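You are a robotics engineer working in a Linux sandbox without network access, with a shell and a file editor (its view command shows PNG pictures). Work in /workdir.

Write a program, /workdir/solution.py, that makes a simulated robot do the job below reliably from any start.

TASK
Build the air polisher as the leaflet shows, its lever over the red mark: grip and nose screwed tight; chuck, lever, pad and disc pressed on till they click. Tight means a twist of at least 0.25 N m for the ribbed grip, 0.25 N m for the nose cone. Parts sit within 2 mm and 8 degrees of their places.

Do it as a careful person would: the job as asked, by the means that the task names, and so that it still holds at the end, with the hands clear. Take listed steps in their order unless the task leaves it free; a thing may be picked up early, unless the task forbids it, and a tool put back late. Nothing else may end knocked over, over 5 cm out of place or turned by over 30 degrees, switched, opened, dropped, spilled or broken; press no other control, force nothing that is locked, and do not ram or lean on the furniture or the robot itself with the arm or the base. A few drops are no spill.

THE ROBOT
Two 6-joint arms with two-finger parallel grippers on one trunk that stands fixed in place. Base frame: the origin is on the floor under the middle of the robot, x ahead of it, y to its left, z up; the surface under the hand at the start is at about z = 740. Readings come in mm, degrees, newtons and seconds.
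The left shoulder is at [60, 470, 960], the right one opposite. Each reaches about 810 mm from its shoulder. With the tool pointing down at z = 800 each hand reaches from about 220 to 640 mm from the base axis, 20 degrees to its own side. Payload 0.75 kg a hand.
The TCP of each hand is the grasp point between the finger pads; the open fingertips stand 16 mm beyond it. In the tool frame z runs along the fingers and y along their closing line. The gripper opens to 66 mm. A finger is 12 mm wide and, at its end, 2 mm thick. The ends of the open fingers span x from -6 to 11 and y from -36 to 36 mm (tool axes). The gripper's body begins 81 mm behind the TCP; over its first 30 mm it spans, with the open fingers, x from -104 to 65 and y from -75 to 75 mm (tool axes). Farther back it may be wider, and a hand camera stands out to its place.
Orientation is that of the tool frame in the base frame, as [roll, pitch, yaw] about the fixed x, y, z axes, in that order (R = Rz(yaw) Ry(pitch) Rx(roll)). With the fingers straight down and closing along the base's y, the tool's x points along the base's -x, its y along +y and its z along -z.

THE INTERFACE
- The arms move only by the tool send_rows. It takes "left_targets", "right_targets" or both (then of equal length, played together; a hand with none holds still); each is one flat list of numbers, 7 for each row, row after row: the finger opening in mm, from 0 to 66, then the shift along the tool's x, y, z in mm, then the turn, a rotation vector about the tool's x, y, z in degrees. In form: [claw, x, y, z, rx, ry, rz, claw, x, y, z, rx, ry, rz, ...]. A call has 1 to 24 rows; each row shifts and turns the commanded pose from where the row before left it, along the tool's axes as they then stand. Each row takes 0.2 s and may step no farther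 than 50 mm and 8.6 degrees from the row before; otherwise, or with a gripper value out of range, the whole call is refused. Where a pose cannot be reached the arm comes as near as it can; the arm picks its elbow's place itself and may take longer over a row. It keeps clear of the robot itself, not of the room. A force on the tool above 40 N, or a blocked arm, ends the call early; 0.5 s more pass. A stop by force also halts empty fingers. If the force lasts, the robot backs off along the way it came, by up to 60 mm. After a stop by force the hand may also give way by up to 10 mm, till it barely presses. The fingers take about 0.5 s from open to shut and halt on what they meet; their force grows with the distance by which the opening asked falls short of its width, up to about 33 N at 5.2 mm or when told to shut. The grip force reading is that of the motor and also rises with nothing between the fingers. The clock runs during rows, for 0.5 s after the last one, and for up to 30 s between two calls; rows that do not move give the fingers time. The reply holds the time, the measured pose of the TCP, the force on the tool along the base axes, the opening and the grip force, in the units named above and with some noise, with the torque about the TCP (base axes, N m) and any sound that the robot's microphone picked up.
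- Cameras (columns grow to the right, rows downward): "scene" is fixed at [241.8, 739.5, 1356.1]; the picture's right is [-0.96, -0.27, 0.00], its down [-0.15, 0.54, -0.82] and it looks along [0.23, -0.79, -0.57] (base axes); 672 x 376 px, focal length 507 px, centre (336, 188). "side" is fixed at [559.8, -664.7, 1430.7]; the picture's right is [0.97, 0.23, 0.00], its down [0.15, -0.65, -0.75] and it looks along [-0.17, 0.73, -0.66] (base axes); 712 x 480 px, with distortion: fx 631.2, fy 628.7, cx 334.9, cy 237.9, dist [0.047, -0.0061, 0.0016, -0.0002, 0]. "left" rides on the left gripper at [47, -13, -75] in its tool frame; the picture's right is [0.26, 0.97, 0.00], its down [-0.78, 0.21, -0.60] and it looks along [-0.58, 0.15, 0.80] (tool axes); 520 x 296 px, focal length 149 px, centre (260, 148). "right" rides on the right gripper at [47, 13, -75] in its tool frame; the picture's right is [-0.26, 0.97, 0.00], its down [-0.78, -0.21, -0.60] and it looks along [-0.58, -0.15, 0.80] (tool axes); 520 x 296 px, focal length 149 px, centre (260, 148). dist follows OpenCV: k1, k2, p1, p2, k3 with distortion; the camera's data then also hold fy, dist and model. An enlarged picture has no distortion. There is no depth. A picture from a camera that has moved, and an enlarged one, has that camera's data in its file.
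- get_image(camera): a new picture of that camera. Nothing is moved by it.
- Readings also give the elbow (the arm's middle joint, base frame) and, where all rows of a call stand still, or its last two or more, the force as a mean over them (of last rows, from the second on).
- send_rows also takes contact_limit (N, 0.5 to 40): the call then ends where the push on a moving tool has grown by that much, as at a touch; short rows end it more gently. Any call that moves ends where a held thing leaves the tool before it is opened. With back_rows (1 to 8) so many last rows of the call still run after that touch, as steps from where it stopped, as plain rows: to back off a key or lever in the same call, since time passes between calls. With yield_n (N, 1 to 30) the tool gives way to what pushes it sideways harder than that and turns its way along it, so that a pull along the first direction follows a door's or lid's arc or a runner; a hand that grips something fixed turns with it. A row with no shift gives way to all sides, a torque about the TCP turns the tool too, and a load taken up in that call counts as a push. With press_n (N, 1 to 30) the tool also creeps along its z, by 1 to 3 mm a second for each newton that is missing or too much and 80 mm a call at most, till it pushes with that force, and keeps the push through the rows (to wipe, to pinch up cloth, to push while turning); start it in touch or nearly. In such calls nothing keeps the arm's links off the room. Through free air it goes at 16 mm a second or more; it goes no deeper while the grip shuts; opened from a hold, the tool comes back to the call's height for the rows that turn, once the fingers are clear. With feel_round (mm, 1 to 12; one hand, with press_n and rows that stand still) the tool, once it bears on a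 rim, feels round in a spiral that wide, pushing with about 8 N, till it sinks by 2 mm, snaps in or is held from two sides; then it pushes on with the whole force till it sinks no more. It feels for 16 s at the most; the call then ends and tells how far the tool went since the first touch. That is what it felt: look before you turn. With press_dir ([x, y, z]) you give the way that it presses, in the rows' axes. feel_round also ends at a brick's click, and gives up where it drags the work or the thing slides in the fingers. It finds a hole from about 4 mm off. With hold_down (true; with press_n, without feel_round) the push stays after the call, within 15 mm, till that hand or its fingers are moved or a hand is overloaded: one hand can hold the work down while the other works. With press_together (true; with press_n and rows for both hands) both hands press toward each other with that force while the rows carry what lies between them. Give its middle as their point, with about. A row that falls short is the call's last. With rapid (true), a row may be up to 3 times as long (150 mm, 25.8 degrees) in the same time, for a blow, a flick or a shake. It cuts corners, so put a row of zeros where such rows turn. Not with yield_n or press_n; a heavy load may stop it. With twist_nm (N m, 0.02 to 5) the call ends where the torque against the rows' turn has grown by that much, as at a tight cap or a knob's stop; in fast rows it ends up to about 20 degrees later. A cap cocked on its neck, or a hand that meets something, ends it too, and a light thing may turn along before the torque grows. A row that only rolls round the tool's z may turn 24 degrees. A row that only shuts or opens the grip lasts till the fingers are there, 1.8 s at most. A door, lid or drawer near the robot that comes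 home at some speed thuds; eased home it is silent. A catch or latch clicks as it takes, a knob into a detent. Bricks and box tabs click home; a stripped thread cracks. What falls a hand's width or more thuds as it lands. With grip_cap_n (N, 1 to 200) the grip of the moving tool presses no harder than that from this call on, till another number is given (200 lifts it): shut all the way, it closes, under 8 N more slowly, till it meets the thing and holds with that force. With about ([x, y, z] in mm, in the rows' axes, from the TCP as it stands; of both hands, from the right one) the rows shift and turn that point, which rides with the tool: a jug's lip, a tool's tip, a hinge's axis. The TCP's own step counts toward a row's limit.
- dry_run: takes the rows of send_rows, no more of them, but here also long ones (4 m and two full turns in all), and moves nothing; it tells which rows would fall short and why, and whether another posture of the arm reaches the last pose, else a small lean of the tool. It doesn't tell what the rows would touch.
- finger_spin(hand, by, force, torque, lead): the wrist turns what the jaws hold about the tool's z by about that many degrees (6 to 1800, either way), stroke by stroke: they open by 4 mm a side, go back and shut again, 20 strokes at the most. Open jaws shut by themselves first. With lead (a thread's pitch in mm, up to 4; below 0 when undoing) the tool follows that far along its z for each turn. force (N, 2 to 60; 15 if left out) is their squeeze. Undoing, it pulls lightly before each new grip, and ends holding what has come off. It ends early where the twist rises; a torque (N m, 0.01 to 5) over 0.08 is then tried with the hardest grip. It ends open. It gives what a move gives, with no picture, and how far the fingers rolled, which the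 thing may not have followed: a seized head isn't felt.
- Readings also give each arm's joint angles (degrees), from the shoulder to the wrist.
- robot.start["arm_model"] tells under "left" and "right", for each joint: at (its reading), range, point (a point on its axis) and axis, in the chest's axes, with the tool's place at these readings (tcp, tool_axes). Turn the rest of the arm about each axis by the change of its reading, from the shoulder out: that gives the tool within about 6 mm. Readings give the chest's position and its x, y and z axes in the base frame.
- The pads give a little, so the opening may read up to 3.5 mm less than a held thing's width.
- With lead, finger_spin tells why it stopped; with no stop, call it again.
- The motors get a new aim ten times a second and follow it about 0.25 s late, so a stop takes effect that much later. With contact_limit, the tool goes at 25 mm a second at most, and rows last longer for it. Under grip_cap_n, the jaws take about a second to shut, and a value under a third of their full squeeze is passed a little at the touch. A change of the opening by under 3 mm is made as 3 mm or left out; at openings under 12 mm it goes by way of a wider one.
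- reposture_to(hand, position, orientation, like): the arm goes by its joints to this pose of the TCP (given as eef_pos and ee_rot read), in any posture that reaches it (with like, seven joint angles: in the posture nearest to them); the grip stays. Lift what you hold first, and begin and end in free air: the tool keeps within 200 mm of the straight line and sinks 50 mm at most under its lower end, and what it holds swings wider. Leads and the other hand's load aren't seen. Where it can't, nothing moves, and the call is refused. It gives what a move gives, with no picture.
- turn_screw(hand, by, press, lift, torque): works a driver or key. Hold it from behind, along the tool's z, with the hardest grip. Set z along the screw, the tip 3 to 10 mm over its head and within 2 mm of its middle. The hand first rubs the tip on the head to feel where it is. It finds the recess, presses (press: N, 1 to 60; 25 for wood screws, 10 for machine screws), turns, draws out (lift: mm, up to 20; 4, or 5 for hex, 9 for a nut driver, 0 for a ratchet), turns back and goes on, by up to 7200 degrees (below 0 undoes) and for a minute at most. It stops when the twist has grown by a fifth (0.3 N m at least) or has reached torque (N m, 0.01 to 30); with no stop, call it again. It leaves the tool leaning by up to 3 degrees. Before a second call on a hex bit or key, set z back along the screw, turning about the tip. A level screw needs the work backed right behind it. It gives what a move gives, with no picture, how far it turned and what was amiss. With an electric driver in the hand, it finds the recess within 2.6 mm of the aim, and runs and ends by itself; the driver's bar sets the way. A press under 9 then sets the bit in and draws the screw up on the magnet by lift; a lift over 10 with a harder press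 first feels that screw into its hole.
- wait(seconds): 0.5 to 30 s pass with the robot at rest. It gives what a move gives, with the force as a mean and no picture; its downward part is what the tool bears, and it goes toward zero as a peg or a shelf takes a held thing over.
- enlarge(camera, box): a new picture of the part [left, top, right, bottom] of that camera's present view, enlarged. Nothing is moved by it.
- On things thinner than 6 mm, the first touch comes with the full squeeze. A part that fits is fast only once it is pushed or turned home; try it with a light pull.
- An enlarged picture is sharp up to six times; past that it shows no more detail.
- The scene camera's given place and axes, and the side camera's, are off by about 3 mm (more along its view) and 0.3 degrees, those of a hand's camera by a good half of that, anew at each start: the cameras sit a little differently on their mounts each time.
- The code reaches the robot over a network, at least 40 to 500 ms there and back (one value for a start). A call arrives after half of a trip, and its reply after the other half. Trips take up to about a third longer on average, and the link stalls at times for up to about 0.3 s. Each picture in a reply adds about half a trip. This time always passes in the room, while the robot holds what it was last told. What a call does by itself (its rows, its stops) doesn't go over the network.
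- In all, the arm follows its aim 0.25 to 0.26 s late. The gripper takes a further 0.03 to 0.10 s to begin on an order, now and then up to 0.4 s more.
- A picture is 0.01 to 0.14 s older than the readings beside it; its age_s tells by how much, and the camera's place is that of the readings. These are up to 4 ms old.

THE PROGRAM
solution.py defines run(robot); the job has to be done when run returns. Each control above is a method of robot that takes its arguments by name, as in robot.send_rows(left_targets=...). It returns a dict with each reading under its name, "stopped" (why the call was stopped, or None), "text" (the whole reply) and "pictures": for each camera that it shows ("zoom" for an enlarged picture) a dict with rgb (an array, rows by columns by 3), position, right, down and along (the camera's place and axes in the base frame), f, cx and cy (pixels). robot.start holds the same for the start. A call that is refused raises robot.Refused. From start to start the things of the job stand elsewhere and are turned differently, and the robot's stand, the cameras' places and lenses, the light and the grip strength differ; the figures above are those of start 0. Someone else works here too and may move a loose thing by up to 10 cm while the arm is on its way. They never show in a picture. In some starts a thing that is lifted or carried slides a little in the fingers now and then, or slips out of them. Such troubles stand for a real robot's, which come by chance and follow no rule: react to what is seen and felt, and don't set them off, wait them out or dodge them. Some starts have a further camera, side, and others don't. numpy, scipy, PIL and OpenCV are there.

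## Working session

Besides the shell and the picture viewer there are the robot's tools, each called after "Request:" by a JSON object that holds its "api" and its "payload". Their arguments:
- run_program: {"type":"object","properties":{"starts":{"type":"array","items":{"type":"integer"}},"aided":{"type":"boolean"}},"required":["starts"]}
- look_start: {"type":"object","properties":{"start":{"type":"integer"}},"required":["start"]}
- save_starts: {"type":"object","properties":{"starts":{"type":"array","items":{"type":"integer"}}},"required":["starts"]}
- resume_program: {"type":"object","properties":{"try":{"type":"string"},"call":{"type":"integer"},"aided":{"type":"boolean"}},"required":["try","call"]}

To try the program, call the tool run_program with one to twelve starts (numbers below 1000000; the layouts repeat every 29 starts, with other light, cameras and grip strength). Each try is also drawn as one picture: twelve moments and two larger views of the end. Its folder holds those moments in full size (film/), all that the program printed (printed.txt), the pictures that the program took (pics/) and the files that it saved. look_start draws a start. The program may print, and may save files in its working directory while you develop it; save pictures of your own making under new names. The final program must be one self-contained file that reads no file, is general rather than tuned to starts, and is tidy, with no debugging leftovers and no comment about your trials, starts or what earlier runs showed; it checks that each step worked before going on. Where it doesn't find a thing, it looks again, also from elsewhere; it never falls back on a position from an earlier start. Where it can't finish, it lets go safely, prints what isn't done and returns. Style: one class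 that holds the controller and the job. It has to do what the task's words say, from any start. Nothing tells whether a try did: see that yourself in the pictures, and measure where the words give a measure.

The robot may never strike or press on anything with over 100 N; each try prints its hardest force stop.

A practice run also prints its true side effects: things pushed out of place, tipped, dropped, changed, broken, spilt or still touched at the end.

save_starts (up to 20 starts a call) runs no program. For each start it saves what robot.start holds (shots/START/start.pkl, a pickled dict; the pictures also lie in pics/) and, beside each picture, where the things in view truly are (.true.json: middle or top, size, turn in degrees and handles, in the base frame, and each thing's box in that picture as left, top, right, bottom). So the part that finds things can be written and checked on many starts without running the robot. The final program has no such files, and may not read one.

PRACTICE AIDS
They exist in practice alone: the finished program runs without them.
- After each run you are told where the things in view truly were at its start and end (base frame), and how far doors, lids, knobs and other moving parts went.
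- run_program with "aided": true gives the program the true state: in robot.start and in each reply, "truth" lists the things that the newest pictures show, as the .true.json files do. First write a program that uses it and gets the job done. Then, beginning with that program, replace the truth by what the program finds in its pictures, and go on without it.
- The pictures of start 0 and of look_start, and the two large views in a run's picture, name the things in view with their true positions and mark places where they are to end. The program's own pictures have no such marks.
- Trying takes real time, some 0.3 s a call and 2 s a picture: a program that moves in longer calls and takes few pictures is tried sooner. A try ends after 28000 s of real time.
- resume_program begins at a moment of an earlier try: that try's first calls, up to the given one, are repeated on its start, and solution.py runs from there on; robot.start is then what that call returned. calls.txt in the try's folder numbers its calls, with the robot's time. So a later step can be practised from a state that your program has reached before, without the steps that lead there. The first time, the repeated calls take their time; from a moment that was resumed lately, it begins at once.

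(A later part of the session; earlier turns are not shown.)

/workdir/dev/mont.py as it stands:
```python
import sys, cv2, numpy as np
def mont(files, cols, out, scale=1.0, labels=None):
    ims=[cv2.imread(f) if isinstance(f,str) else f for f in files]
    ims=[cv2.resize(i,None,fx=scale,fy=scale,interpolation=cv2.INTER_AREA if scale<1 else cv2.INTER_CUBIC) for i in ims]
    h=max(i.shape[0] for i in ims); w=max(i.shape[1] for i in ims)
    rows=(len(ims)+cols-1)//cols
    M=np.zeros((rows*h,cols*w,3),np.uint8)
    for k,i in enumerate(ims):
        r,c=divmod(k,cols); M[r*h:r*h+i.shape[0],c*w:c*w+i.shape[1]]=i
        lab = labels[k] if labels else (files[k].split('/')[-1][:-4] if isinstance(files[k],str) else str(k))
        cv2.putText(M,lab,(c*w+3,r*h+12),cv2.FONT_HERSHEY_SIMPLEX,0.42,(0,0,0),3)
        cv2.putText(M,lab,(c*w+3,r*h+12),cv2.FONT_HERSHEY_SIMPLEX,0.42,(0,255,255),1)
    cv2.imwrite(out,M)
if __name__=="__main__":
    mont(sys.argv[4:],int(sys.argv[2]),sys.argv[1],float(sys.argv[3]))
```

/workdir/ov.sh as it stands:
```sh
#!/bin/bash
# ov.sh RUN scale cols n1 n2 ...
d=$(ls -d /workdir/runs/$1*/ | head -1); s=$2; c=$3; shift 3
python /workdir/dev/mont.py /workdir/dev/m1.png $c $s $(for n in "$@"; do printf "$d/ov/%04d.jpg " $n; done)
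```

Request:
{"api": "resume_program", "payload": {"try": "023_start0", "call": 766, "aided": true}}

```text
start 0: the program ran to its end; ended at 1754 s after 564 calls; force stops 0; side effects: none; picture: runs/028_start0/film.png
truly, at the start (base frame, mm): tail head middle [341.0, -118.0, 771.0], turned -94.0 degrees; exhaust ring middle [328.0, -257.0, 760.0], turned -94.0 degrees; locating pin middle [533.0, 113.0, 779.0], turned -92.0 degrees; ball bearing middle [381.0, 175.0, 762.0], turned -92.0 degrees; end plate middle [385.0, 249.0, 760.0], turned -92.0 degrees; ball bearing middle [434.0, 174.0, 762.0], turned -92.0 degrees; end plate middle [459.0, 247.0, 760.0], turned -92.0 degrees; motor cylinder middle [535.0, 245.0, 776.0], turned -92.0 degrees; rotor middle [530.0, 171.0, 796.0], turned -92.0 degrees; vane middle [379.0, 117.0, 765.0], turned -92.0 degrees; vane middle [415.0, 116.0, 765.0], turned -92.0 degrees; vane middle [451.0, 115.0, 765.0], turned -92.0 degrees; vane middle [487.0, 114.0, 765.0], turned -92.0 degrees; shaft spacer middle [480.0, 172.0, 764.0], turned -92.0 degrees; ribbed grip middle [480.0, -263.0, 794.0], turned -94.0 degrees; nose cone middle [422.0, -163.0, 771.0], turned -94.0 degrees
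truly, at the end (base frame, mm): tail head middle [487.0, 0.0, 776.0], turned -90.0 degrees; exhaust ring middle [495.0, 0.0, 791.0], turned -35.0 degrees; ball bearing middle [434.0, 174.0, 762.0], turned -92.0 degrees; end plate middle [458.0, 245.0, 760.0], turned -92.0 degrees; rotor middle [494.0, 0.0, 851.0], turned 1.0 degrees; shaft spacer middle [480.0, 172.0, 764.0], turned -92.0 degrees; ribbed grip middle [495.0, 0.0, 833.0], turned -140.0 degrees; nose cone middle [495.0, 0.0, 875.0], turned -65.0 degrees; chuck middle [494.0, 0.0, 904.0], turned -20.0 degrees; backing pad middle [484.0, -181.0, 760.0], turned -92.0 degrees; fleece disc middle [484.0, -181.0, 778.0], turned -70.0 degrees; paddle lever middle [454.0, 0.0, 815.0], turned -91.0 degrees; housing parts board middle [405.0, -191.0, 754.0], turned -93.0 degrees; baffle disc middle [440.0, -410.0, 744.0], turned -90.0 degrees; motor parts board middle [458.0, 185.0, 748.0], turned -92.0 degrees; locking collar middle [598.0, -445.0, 749.0], turned -90.0 degrees
 one
disc in [('e disc', [485.0, -179.0, 780.0], [771.0, 789.0], 5), ('e disc', [440.0, -410.0, 744.0], [740.0, 748.0], 0)]
disc 6 [ 0.18 -1.13 -0.64] [0.6, -0.7, 8.0] [('d grip', [495.0, 0.0, 833.0], [795.0, 871.0], 0), ('e disc', [485.0, -180.0, 779.0], [770.0, 788.0], 5), ('e disc', [440.0, -410.0, 744.0], [740.0, 748.0], 0)]
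disc 12 [-0.67 -1.69 -1.81] [-0.1, -0.2, 12.8] [('d grip', [495.0, 0.0, 833.0], [795.0, 871.0], 0), ('e disc', [484.0, -180.0, 779.0], [771.0, 786.0], 3), ('e disc', [440.0, -410.0, 744.0], [740.0, 748.0], 0)]
disc 18 [-0.53 -2.12 -2.71] [0.1, -2.3, 19.8] [('d grip', [495.0, 0.0, 833.0], [795.0, 871.0], 0), ('e disc', [484.0, -181.0, 778.0], [771.0, 785.0], 1), ('e disc', [440.0, -410.0, 744.0], [740.0, 748.0], 0)]
disc 24 [-0.53 -2.09 -2.87] [-1.4, -3.5, 25.8] [('d grip', [495.0, 0.0, 833.0], [795.0, 871.0], 0), ('e disc', [484.0, -181.0, 778.0], [771.0, 785.0], 1), ('e disc', [440.0, -410.0, 744.0], [740.0, 748.0], 0)]
disc 30 [-0.54 -2.09 -2.97] [-5.2, -6.0, 31.5] [('d grip', [495.0, 0.0, 833.0], [795.0, 871.0], 0), ('e disc', [484.0, -181.0, 778.0], [771.0, 785.0], 1), ('e disc', [440.0, -410.0, 744.0], [740.0, 748.0], 0)]
disc False False [('e disc', [484.0, -181.0, 778.0], [771.0, 784.0], 0), ('e disc', [440.0, -410.0, 744.0], [740.0, 748.0], 0)]
disc 6 [ 0.08  0.2  -0.04] [2.0, 0.2, 11.2] [('d grip', [495.0, 0.0, 833.0], [795.0, 871.0], 0), ('e disc', [485.0, -180.0, 778.0], [770.0, 786.0], 3), ('e disc', [440.0, -410.0, 744.0], [740.0, 748.0], 0)]
disc 12 [-0.68 -0.58 -0.52] [2.9, 1.5, 18.1] [('d grip', [495.0, 0.0, 833.0], [795.0, 871.0], 0), ('e disc', [484.0, -181.0, 778.0], [771.0, 784.0], 0), ('e disc', [440.0, -410.0, 744.0], [740.0, 748.0], 0)]
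disc 18 [-0.82 -0.69 -0.68] [1.4, 0.1, 22.0] [('d grip', [495.0, 0.0, 833.0], [795.0, 871.0], 0), ('e disc', [484.0, -181.0, 778.0], [771.0, 784.0], 0), ('e disc', [440.0, -410.0, 744.0], [740.0, 748.0], 0)]
disc 24 [-0.74 -0.85 -0.89] [-0.2, -1.1, 27.1] [('d grip', [495.0, 0.0, 833.0], [795.0, 871.0], 0), ('e disc', [484.0, -181.0, 778.0], [771.0, 784.0], 0), ('e disc', [440.0, -410.0, 744.0], [740.0, 748.0], 0)]
disc 30 [-0.88 -0.88 -0.98] [-2.5, -1.4, 28.9] [('d grip', [495.0, 0.0, 833.0], [795.0, 871.0], 0), ('e disc', [484.0, -181.0, 778.0], [771.0, 784.0], 0), ('e disc', [440.0, -410.0, 744.0], [740.0, 748.0], 0)]
disc False
[('e disc', [484.0, -181.0, 778.0], [771.0, 784.0], 0), ('e disc', [440.0, -410.0, 744.0], [740.0, 748.0], 0)]
done ['spacer'] calls 1330 real 1833
```

```bash
cd /workdir; grep -v "steer\|settle\|grip #" runs/028_start0/log.txt | grep -v "fit #.*pin+\|fit #.*rotor+" | sed "s/('d grip', \[495.0, 0.0, 833.0\], \[795.0, 871.0\], 0)/G/; s/\.0,/,/g; s/\.0\]/]/g" | cut -c1-170 | grep -v "^disc" | sed -n '9,400p' | head -230
```

```text
   stroke 8 100 1.2 0.08 [-0.04, -0.08, 0.09] [-7.9, -11.4, 0.5] [ 0.98 -0.76  1.44]
   stroke 9 67 0.9 0.05 [0.01, 0.09, 0.06] [-7.6, -7.8, 1.4] [1.19 0.13 2.13]
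   stroke 9 33 0.7 0.05 [-0.13, 0.05, 0.06] [-8.1, -13.1, 0.1] [ 1.55 -0.56  1.97]
   stroke 9 1 0.7 0.1 [-0.02, -0.08, 0.11] [-8.4, -11.9, 0.1] [ 1.63 -0.66  1.99]
   stroke 10 16 0.7 0.15 [-0.14, 0.21, 0.14] [7, 4.5, 4.6] [0.85 0.65 1.84]
   stroke 10 9 0.6 0.1 [-0.18, 0.17, 0.09] [7.4, 6, 4.7] [0.82 0.78 1.77]
   stroke 10 8 0.6 0.06 [-0.08, 0.13, 0.05] [7.1, 6.2, 2.4] [0.76 0.53 1.94]
   stroke 10 7 0.6 0.08 [-0.24, 0.16, 0.07] [6, 5.6, 3.6] [0.64 0.13 1.65]
   stroke 10 8 0.5 0.06 [-0.23, 0.18, 0.05] [5.5, 5.3, 3.7] [0.85 0.02 1.66]
   stroke 10 8 0.5 0.01 [0.09, -0.06, 0.01] [-8, -9.4, 0.7] [0.72 0.27 1.63]
   stroke 10 8 0.5 0.05 [0.16, -0.1, 0.05] [-6.9, -9, 0.8] [1.2  0.44 1.55]
   stroke 10 8 0.4 0.07 [-0.12, -0.01, 0.08] [-5, -8.6, 0.1] [ 1.64 -0.06  1.87]
   stroke 10 8 0.4 0.07 [-0.12, 0.01, 0.08] [-8.2, -9.7, -0.2] [ 1.59 -0.21  1.55]
   stroke 10 9 0.4 0.09 [0.02, -0.12, 0.1] [-7.4, -10.5, -0.1] [ 1.72 -0.21  1.68]
   stroke 10 7 0.3 0.08 [-0.01, -0.12, 0.09] [-6.9, -11.6, 0.3] [ 1.58 -0.98  1.56]
   stroke 10 3 0.3 0.06 [-0.06, -0.16, 0.08] [-7.1, -11.9, 0.5] [ 1.8  -0.63  1.44]
   stroke 11 8 0.3 0.15 [-0.04, 0.1, 0.15] [8.6, 6.9, 2.7] [0.14 0.93 0.63]
   stroke 11 8 0.3 0.12 [-0.08, 0.07, 0.11] [8.5, 6.6, 3.3] [0.35 0.71 0.63]
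   stroke 11 8 0.2 0.11 [-0.16, 0.13, 0.1] [7.4, 6.2, 3.5] [0.56 0.67 0.69]
   stroke 11 8 0.2 0.05 [-0.11, 0.06, 0.05] [7.7, 6.5, 3.1] [0.45 0.63 0.55]
   stroke 11 8 0.2 0.09 [-0.04, 0.09, 0.09] [7, 5.5, 3.2] [0.33 0.88 0.62]
   stroke 11 8 0.1 0.07 [-0.21, 0.16, 0.07] [5.6, 6.2, 3.9] [0.5  0.32 0.63]
   stroke 11 9 0.1 0.05 [0.22, -0.2, 0.05] [-6.9, -7.8, 0.2] [0.48 0.48 0.38]
   stroke 11 8 0.1 0.07 [0.09, -0.18, 0.08] [-7.1, -7.8, -0.1] [ 0.71 -0.26  0.62]
   stroke 11 9 0.0 0.09 [0.15, -0.14, 0.09] [-6.2, -8.3, 0] [ 0.19 -0.19  0.35]
   stroke 11 8 0.0 0.13 [-0.13, 0.06, 0.13] [-9.1, -11.6, 1.1] [ 0.54 -0.45  0.38]
   stroke 11 8 0.0 0.33 [0.13, -0.01, 0.33] [-8.5, -12.2, -0.1] [ 0.38 -0.15  0.24]
   stroke 11 7 0.0 0.76 [0.45, -0.07, 0.75] [-8, -11.6, -0.2] [0.46 0.11 0.4 ]
   stroke 12 7 0.0 0.6 [-0.03, 0.21, 0.61] [10.7, 8.4, 0.5] [-0.19  1.58 -1.3 ]
  placed grip [-0.08 -0.23 -0.11] [-0.18 -0.06  0.  ]
True [('l head', [488, 0, 776], [750, 803], 0), G]
      fit #882 ['right'] right board+3 n=331 0.35
      fit #882 ['right'] nose n=185 0.44
      fit #884 ['right'] right board,pad,lever n=213 0.42
      fit #884 ['right'] nose n=324 0.47
   #891 stopped in row 1 (right hand): the held thing left the tool; the commanded pose is now the measured one
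nose: the left arm stopped in row 1 (right hand): the held thing left the tool; the commanded pose is now the measured one
      fit #900 ['right'] nose n=178 0.46
      fit #902 ['right'] nose n=366 0.46
      fit #913 ['right'] nose n=238 0.39
      fit #914 ['left'] nose n=128 0.34
      fit #916 ['right'] rotor,cylinder,grip n=104 0.34
      fit #916 ['right'] nose n=443 0.39
      fit #917 ['left'] nose n=221 0.31
      fit #919 ['right'] rotor,cylinder,grip n=148 0.35
      fit #919 ['right'] nose n=447 0.39
      fit #920 ['left'] nose n=225 0.30
      fit #924 ['right'] cylinder,grip n=178 0.37
      fit #924 ['right'] nose n=492 0.40
      fit #925 ['left'] nose n=212 0.32
   dip [ 0.19  0.66 -1.61] [4.5, 4.8, 0.3]
      fit #933 ['right'] rotor,cylinder,grip n=220 0.41
      fit #934 ['left'] rotor,cylinder,grip n=203 0.52
      fit #933 ['right'] nose n=502 0.39
      fit #934 ['left'] nose n=210 0.34
   seen [ 1.45  1.08 -1.58]
   missed
      fit #937 ['right'] cylinder,grip n=190 0.38
      fit #937 ['right'] nose n=459 0.40
      fit #938 ['left'] nose n=212 0.33
   dip [ 0.34  0.39 -1.31] [3.6, 3.8, -0.2]
   dip [-0.24 -0.19 -3.3 ] [4.2, 5.3, -0.2]
      fit #947 ['right'] rotor,cylinder,grip n=216 0.43
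      fit #948 ['left'] rotor,cylinder,grip n=194 0.55
      fit #947 ['right'] nose n=501 0.39
      fit #948 ['left'] nose n=180 0.38
   seen [ 0.94  0.07 -3.73]
   dip [ 0.2   0.42 -1.6 ] [4.6, 3.4, 0.4]
      fit #953 ['right'] rotor,cylinder,grip n=277 0.45
      fit #954 ['left'] cylinder,grip n=194 0.54
      fit #953 ['right'] nose n=477 0.41
      fit #954 ['left'] nose n=160 0.45
   seen [ 1.37  0.85 -1.87]
   down [0.94 0.27 4.46] [6.1, 5.2, 5.4]
   stroke 0 46 4.3 0.16 [0.25, -0.11, 0.14] [-6.9, -11.2, -3] [-0.16  0.14  3.9 ]
      fit #963 ['left'] rotor,grip,nose n=354 0.49
   stroke 1 91 4.4 0.13 [0.15, -0.09, 0.1] [-7.7, -11, 1.3] [-0.2  -0.07  5.25]
   stroke 2 90 4.0 0.11 [0.07, -0.09, 0.09] [-8.8, -10.2, 0.2] [ 0.23 -0.26  5.07]
   stroke 3 90 3.6 0.16 [0.13, -0.05, 0.14] [-7, -10.5, -0.8] [ 0.31 -0.18  4.82]
      fit #980 ['left'] rotor,grip,nose n=349 0.50
   stroke 4 90 2.6 0.09 [0.16, -0.09, 0.08] [-7.8, -11.1, -0.3] [ 0.44 -0.56  4.12]
   stroke 5 90 2.3 0.08 [0.26, -0.11, 0.07] [-7.9, -11.4, -0.5] [ 0.9  -0.4   2.05]
   stroke 6 91 1.9 0.11 [0.21, -0.08, 0.1] [-7.9, -11.2, 0.1] [ 0.78 -0.55  2.46]
      fit #997 ['left'] rotor,grip,nose n=338 0.54
   stroke 7 91 1.7 0.06 [0.21, -0.08, 0.05] [-8, -11, 0] [ 1.17 -0.09  2.94]
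   stroke 8 91 1.3 0.13 [0.37, -0.1, 0.12] [-6.9, -9.3, -1.3] [ 0.99 -0.22  1.79]
   stroke 9 81 0.9 0.06 [0.19, -0.1, 0.06] [-7.1, -10.2, 0.2] [ 1.34 -0.49  2.01]
   stroke 9 9 0.9 0.06 [0.22, -0.07, 0.06] [-7, -10.1, -0.6] [ 1.36 -0.79  2.26]
      fit #1015 ['left'] rotor,grip,nose n=324 0.54
   stroke 10 26 0.7 0.08 [0.02, 0.26, 0.08] [4, 3.8, 7.2] [0.1  0.49 0.17]
   stroke 10 14 0.7 0.06 [-0.02, 0.17, 0.06] [5.7, 4.5, 6.9] [0.84 0.75 0.19]
   stroke 10 9 0.6 0.06 [0.21, -0.17, 0.06] [-5.1, -6.2, -1.5] [-0.01  0.13  0.48]
   stroke 10 8 0.6 0.06 [0.06, 0, 0.05] [-8, -9.9, 5.9] [0.65 0.68 0.23]
   stroke 10 9 0.6 0.09 [0.15, -0.07, 0.08] [-6.4, -9.3, 4.4] [0.95 0.99 0.27]
   stroke 10 8 0.5 0.07 [0.13, -0.04, 0.06] [-7.1, -8.7, 4.5] [ 1.03  1.01 -0.04]
   stroke 10 8 0.5 0.12 [0.14, -0.14, 0.11] [-7.1, -9, 4.7] [1.68 0.93 0.28]
   stroke 10 8 0.5 0.12 [0.11, -0.11, 0.1] [-8.1, -10.6, 3.7] [1.26 0.68 0.02]
   stroke 10 2 0.4 0.09 [0.21, -0.12, 0.07] [-6.9, -9.6, 3.9] [0.99 0.73 0.02]
   stroke 11 7 0.4 0.1 [-0.1, 0.32, 0.09] [7.9, 6.2, 5.3] [-0.51  0.73  2.06]
   stroke 11 8 0.4 0.11 [-0.06, 0.3, 0.1] [7.5, 6, 6] [-0.17  0.61  2.08]
   stroke 11 8 0.4 0.06 [0.01, 0.11, 0.06] [3.5, 3.7, 4.3] [0.05 0.97 2.39]
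   stroke 11 8 0.3 0.05 [-0.07, 0.25, 0.05] [6.6, 5.7, 6.6] [0.31 0.84 2.4 ]
   stroke 11 8 0.3 0.08 [-0.08, 0.27, 0.08] [5.8, 5.2, 6.7] [0.56 0.94 2.2 ]
   stroke 11 8 0.3 0.04 [-0.03, 0.18, 0.04] [6.4, 6.7, 5.9] [0.8  0.72 2.25]
   stroke 11 8 0.2 0.08 [0.22, -0.08, 0.08] [-6.9, -8.6, 3.1] [0.82 0.63 2.05]
   stroke 11 8 0.2 0.06 [0.19, -0.09, 0.06] [-7.4, -7.5, 3] [0.88 0.72 1.94]
   stroke 11 8 0.1 0.1 [0.03, -0.02, 0.09] [-5.7, -7.7, 2.5] [1.2  0.74 2.13]
   stroke 11 8 0.1 0.11 [0.16, -0.04, 0.1] [-8.3, -10, 1.9] [0.92 0.68 1.88]
   stroke 11 8 0.1 0.14 [0.15, -0.08, 0.12] [-6.7, -11.1, 1.9] [1.09 0.71 2.01]
   stroke 11 4 0.1 0.09 [0.02, 0, 0.08] [-8.4, -10.4, 2.6] [1.05 0.37 1.95]
   stroke 12 7 0.0 0.14 [-0.18, 0.42, 0.13] [9, 7.1, 5.1] [-1.16 -0.07 -1.2 ]
   stroke 12 8 0.0 0.08 [0.03, 0.34, 0.07] [8.3, 6, 3.2] [-0.83  0.03 -1.08]
   stroke 12 8 0.0 0.19 [0.07, 0.47, 0.19] [7.3, 6.8, 3.6] [-1.11  0.29 -1.08]
   stroke 12 7 0.0 0.27 [0.01, 0.43, 0.27] [7.2, 5.6, 4.3] [-1.05 -0.05 -1.14]
   stroke 12 9 0.0 0.38 [0.06, 0.36, 0.38] [7.1, 6.3, 3.1] [-0.44  0.2  -1.42]
   stroke 12 8 0.0 0.39 [0.06, 0.27, 0.39] [6, 4.5, 3.2] [-0.56  0.04 -1.46]
   stroke 12 8 0.0 0.31 [0.02, 0, 0.31] [-3.5, -4.3, 1.8] [-0.05  0.28 -1.57]
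   stroke 12 8 0.0 0.73 [0.39, 0.11, 0.72] [-6.2, -8.5, 0.6] [-0.25  0.05 -1.57]
      fit #1066 ['left'] rotor,grip,nose n=300 0.49
   stroke 13 7 0.4 0.52 [-0.11, 0.19, 0.52] [6.9, 6.2, 3] [-0.3   0.43 -1.62]
   stroke 13 8 0.3 0.67 [0.06, 0.48, 0.67] [6.4, 6, 3.7] [-0.64  0.08 -2.33]
      fit #1075 ['left'] rotor,grip,nose n=282 0.54
  placed nose [-0.06 -0.09  0.56] [-0.18  0.23  0.  ]
[('l head', [488, 0, 776], [750, 803], 0), ('e cone', [495, 0, 875], [860, 890], 0)]
      fit #1082 ['right'] right board,pad n=183 0.35
      fit #1082 ['right'] lever n=53 0.30
      fit #1084 ['right'] right board,pad n=220 0.42
      fit #1084 ['right'] lever n=126 0.43
      fit #1093 ['right'] tail+4 n=469 0.36
      fit #1094 ['left'] tail+3 n=559 0.49
      fit #1093 ['right'] lever n=94 0.53
      fit #1094 ['left'] lever n=62 0.35
      fit #1096 ['right'] tail+3 n=763 0.34
      fit #1097 ['left'] tail+3 n=669 0.51
      fit #1096 ['right'] lever n=70 0.35
      fit #1097 ['left'] lever n=92 0.36
      fit #1099 ['right'] tail+3 n=824 0.36
      fit #1100 ['left'] tail+3 n=657 0.51
      fit #1099 ['right'] lever n=79 0.26
      fit #1100 ['left'] lever n=87 0.40
   dip [-0.58  0.14 -2.22] [2.6, 5.4, -0.1]
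      fit #1106 ['right'] tail+3 n=825 0.35
      fit #1107 ['left'] tail+3 n=651 0.50
      fit #1106 ['right'] lever n=79 0.28
      fit #1107 ['left'] lever n=81 0.48
   seen [ 0.04 -0.18 -2.12]
   down [-0.17  0.3   0.95] [3, 5, 6]
lever in [(' lever', [454, 2, 817], [776, 858], 0)]
   #1110 heard: snap
lever 6 [-0.05 -0.08 -1.86] [1.8, 4.1, 7.9] [('d grip', [494, 0, 833], [795, 871], 0), (' lever', [454, 2, 815], [775, 856], 1)]
lever 12 [-1.04 -0.85 -2.88] [-3.7, -4.9, 14] [('d grip', [493, 0, 833], [794, 872], 1), (' lever', [453, 2, 815], [774, 855], 1)]
lever 18 [-1.05 -0.75 -3.19] [0.6, 2.4, 20.5] [('d grip', [492, 0, 833], [794, 873], 2), (' lever', [452, 2, 814], [774, 855], 1)]
lever 24 [-2.98 -1.68 -8.76] [-6.2, -7, 20.9] [('d grip', [490, 0, 833], [793, 874], 4), (' lever', [451, 1, 813], [773, 854], 3)]
lever 30 [ -2.99  -1.62 -12.46] [-10.7, -11.6, 27.6] [('d grip', [490, 1, 833], [793, 874], 4), (' lever', [451, 1, 813], [772, 854], 4)]
      fit #1125 ['right'] tail+4 n=514 0.43
      fit #1126 ['left'] tail+3 n=296 0.54
      fit #1125 ['right'] lever n=147 0.53
      fit #1126 ['left'] lever n=148 0.41
  placed lever [-0.23 -1.83 -0.96] [-0.31 -0.34  1.19]
lever False False [(' lever', [454, 1, 815], [775, 856], 1)]
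      fit #1131 ['right'] right board,disc,pad n=259 0.43
      fit #1131 ['right'] chuck n=63 0.46
      fit #1133 ['right'] right board,disc n=23 0.35
      fit #1133 ['right'] chuck n=157 0.45
      fit #1144 ['left'] rotor,grip,nose n=259 0.50
      fit #1143 ['right'] chuck n=76 0.58
      fit #1144 ['left'] chuck n=38 0.70
      fit #1146 ['right'] rotor,grip,nose n=266 0.31
      fit #1147 ['left'] rotor,grip,nose n=298 0.46
      fit #1146 ['right'] chuck n=142 0.46
      fit #1147 ['left'] chuck n=57 0.64
   dip [-0.92 -1.18 -5.5 ] [4.8, 5.2, -1]
      fit #1155 ['right'] rotor,grip,nose n=222 0.32
      fit #1156 ['left'] rotor,grip,nose n=302 0.49
      fit #1155 ['right'] chuck n=162 0.46
      fit #1156 ['left'] chuck n=57 0.55
   seen [ 0.04 -0.77 -5.25]
   down [-0.29  0.27  1.95] [6.5, 7.4, 3.5]
chuck in [('chuck', [495, 0, 906], [892, 919], 0)]
chuck 6 [-0.71 -0.2  -0.52] [-4.1, -4.4, 8.5] [G, ('chuck', [494, 0, 906], [892, 919], 0)]
chuck 12 [-0.77 -0.13 -0.73] [3.5, 3.9, 16.4] [G, ('chuck', [494, 0, 905], [892, 919], 0)]
chuck 18 [-0.74 -0.51 -0.8 ] [-1.6, -2.1, 19.7] [G, ('chuck', [494, -1, 905], [892, 919], 0)]
chuck 24 [-0.94 -0.6  -4.1 ] [0.6, 0.6, 23] [G, ('chuck', [494, -1, 905], [892, 919], 0)]
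   #1170 heard: snap
chuck 30 [ -1.84  -1.16 -13.54] [3.8, 3.5, 25] [('d grip', [494, -1, 833], [795, 871], 1), ('chuck', [493, -1, 904], [891, 918], 1)]
      fit #1177 ['right'] grip,nose n=221 0.29
      fit #1178 ['left'] grip,nose n=242 0.48
      fit #1177 ['right'] chuck n=142 0.48
      fit #1178 ['left'] chuck n=141 0.44
  placed chuck [-0.73 -0.63  0.72] [-0.3   1.18 62.54]
chuck False True [('chuck', [494, 0, 904], [891, 918], 0)]
      fit #1182 ['right'] grip,nose,chuck n=293 0.36
chuck 6 [-0.22  0.06 -0.32] [1.2, 1.7, 12.6] [G, ('chuck', [495, 0, 904], [891, 918], 0)]
chuck 12 [-0.05 -0.13 -0.59] [4.6, 4.7, 17.9] [G, ('chuck', [495, 0, 904], [891, 918], 0)]
chuck 18 [-0.3  -0.37 -0.83] [1.5, 1.9, 22.6] [G, ('chuck', [494, 0, 904], [891, 918], 0)]
chuck 24 [-0.11 -0.01 -0.95] [5.7, 5.3, 29.6] [G, ('chuck', [495, 0, 904], [891, 918], 0)]
chuck 30 [ 0.22 -0.09 -1.15] [1.8, 2.3, 34.4] [G, ('chuck', [495, 0, 904], [891, 918], 0)]
chuck False
[('chuck', [494, 0, 904], [891, 918], 0)]
      fit #1203 ['right'] right board n=124 0.37
      fit #1203 ['right'] pad n=113 0.46
      fit #1205 ['right'] right board n=69 0.52
      fit #1205 ['right'] pad n=219 0.47
   #1212 stopped in row 1 (right hand): the held thing left the tool; the commanded pose is now the measured one
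pad the right arm stopped in row 1 (right hand): the held thing left the tool; the commanded pose is now the measured one
      fit #1219 ['right'] right board n=123 0.39
      fit #1219 ['right'] pad n=113 0.47
      fit #1221 ['right'] right board n=68 0.48
      fit #1221 ['right'] pad n=220 0.47
   #1224 stopped in row 1 (right hand): the held thing left the tool; the commanded pose is now the measured one
pad the right arm stopped in row 1 (right hand): the held thing left the tool; the commanded pose is now the measured one
      fit #1232 ['right'] right board,pad n=118 0.42
      fit #1232 ['right'] disc n=107 0.40
      fit #1234 ['right'] right board,pad n=159 0.40
      fit #1234 ['right'] disc n=186 0.41
      fit #1244 ['right'] tail+5 n=287 0.36
      fit #1245 ['left'] grip n=18 0.77
      fit #1244 ['right'] disc n=96 0.50
      fit #1245 ['left'] disc n=36 0.36
      fit #1247 ['right'] tail+3 n=235 0.43
      fit #1247 ['right'] disc n=210 0.47
      fit #1248 ['left'] disc n=115 0.18 REJECTED
      fit #1271 ['right'] disc n=255 0.42
      fit #1272 ['left'] disc n=119 0.25 REJECTED
   dip [ 0.23  0.19 -1.33] [-3.3, -1.2, 1.7]
   dip [ 0.28  0.34 -1.45] [-3, -2.5, 2.4]
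   missed
      fit #1281 ['right'] disc n=269 0.42
      fit #1282 ['left'] disc n=119 0.25
   dip [-0.94 -0.28 -1.49] [2.7, 1.3, 0.6]
```

```bash
cd /workdir; grep -n -A14 "fit #1205.*pad" runs/028_start0/log.txt | cut -c1-150; sed -n 885,893p runs/028_start0/calls.txt | cut -c1-150; grep -n -B4 -A3 "#891" runs/028_start0/log.txt | cut -c1-150;  ./ov.sh 028 0.62 3 900 916 917 1096 1097 1126 1146 1147 1178
```

```text
426:      fit #1205 ['right'] pad n=219 0.47
427-        steer #1206 r [-0.41  2.02  6.38] -> [-2.11  2.06 -1.03] mv [ 0.06  0.77  0.44 -1.21] lag [-0.13  0.24  0.41 -0.36] band [-1.96 -0.68 -0.2
428-        steer #1207 r [-2.11  2.06 -1.03] -> [-1.06  0.31 -1.15] mv [-0.28  0.    0.02 -0.  ] lag [-0.21  0.15  0.24 -0.11] band [-1.96 -0.68 -0.2
429-    settle True 2 calls [-1.06  0.31 -1.15]
430-        steer #1208 r [-1.06  0.31  1.85] -> [-2.11  0.89 -0.85] mv [ 0.13  0.33 -0.01 -0.14] lag [ 0.17  0.29  0.28 -0.49] band [-1.97 -0.68 -0.2
431-        steer #1209 r [-2.11  0.89 -0.85] -> [-2.28  0.87 -1.05] mv [ 0.04  0.01  0.04 -0.04] lag [-0.18  0.14  0.07 -0.12] band [-1.97 -0.68 -0.2
432-        steer #1210 r [-3.8  -0.18 -6.05] -> [1.42 1.28 1.04] mv [-0.19 -0.02 -2.17  2.99] lag [-0.13 -0.29 -0.48  0.06] band [-1.97 -0.62 -0.3 ] 
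433-        steer #1211 r [2.94 2.33 6.04] -> [0.17 0.78 0.87] mv [ 0.01  0.04  1.54 -2.28] lag [ 0.17  0.02  0.47 -0.51] band [-1.98 -0.6  -0.34] [0.
434-    settle True 4 calls [0.17 0.78 0.87]
435-   #1212 stopped in row 1 (right hand): the held thing left the tool; the commanded pose is now the measured one
436-pad the right arm stopped in row 1 (right hand): the held thing left the tool; the commanded pose is now the measured one
437-    grip #1215 60 59.8 0.1
438-    grip #1217 66.0 65.8 0.0
439-      fit #1219 ['right'] right board n=123 0.39
440-      fit #1219 ['right'] pad n=113 0.47
885 1178.6 s send_rows
886 1179.4 s send_rows
887 1180.4 s send_rows
888 1181.2 s send_rows
889 1182.7 s send_rows
890 1185.3 s send_rows
891 1186.2 s send_rows
892 1187.8 s send_rows
893 1188.8 s send_rows
106-        steer #888 r [0.14 0.51 0.96] -> [-0.3  -0.05 -0.73] mv [-0.01  0.21 -0.01  0.02] lag [-0.03  1.76  0.    0.12] band [-0.47 -0.77 -0.06] [
107-    settle True 2 calls [-0.3  -0.05 -0.73]
108-    grip #889 0.0 56.4 32.5
109-        steer #890 r [  0.   0. -18.] -> [-0.21  1.42  0.77] mv [ 0.25 -1.97 -2.16  5.73] lag [ 0.15 -0.32 -0.07  0.36] band [-0.43 -0.77 -0.07] [
110:   #891 stopped in row 1 (right hand): the held thing left the tool; the commanded pose is now the measured one
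111-nose: the left arm stopped in row 1 (right hand): the held thing left the tool; the commanded pose is now the measured one
112-    grip #894 66.0 65.8 0.1
113-    grip #896 66.0 65.8 0.1
```

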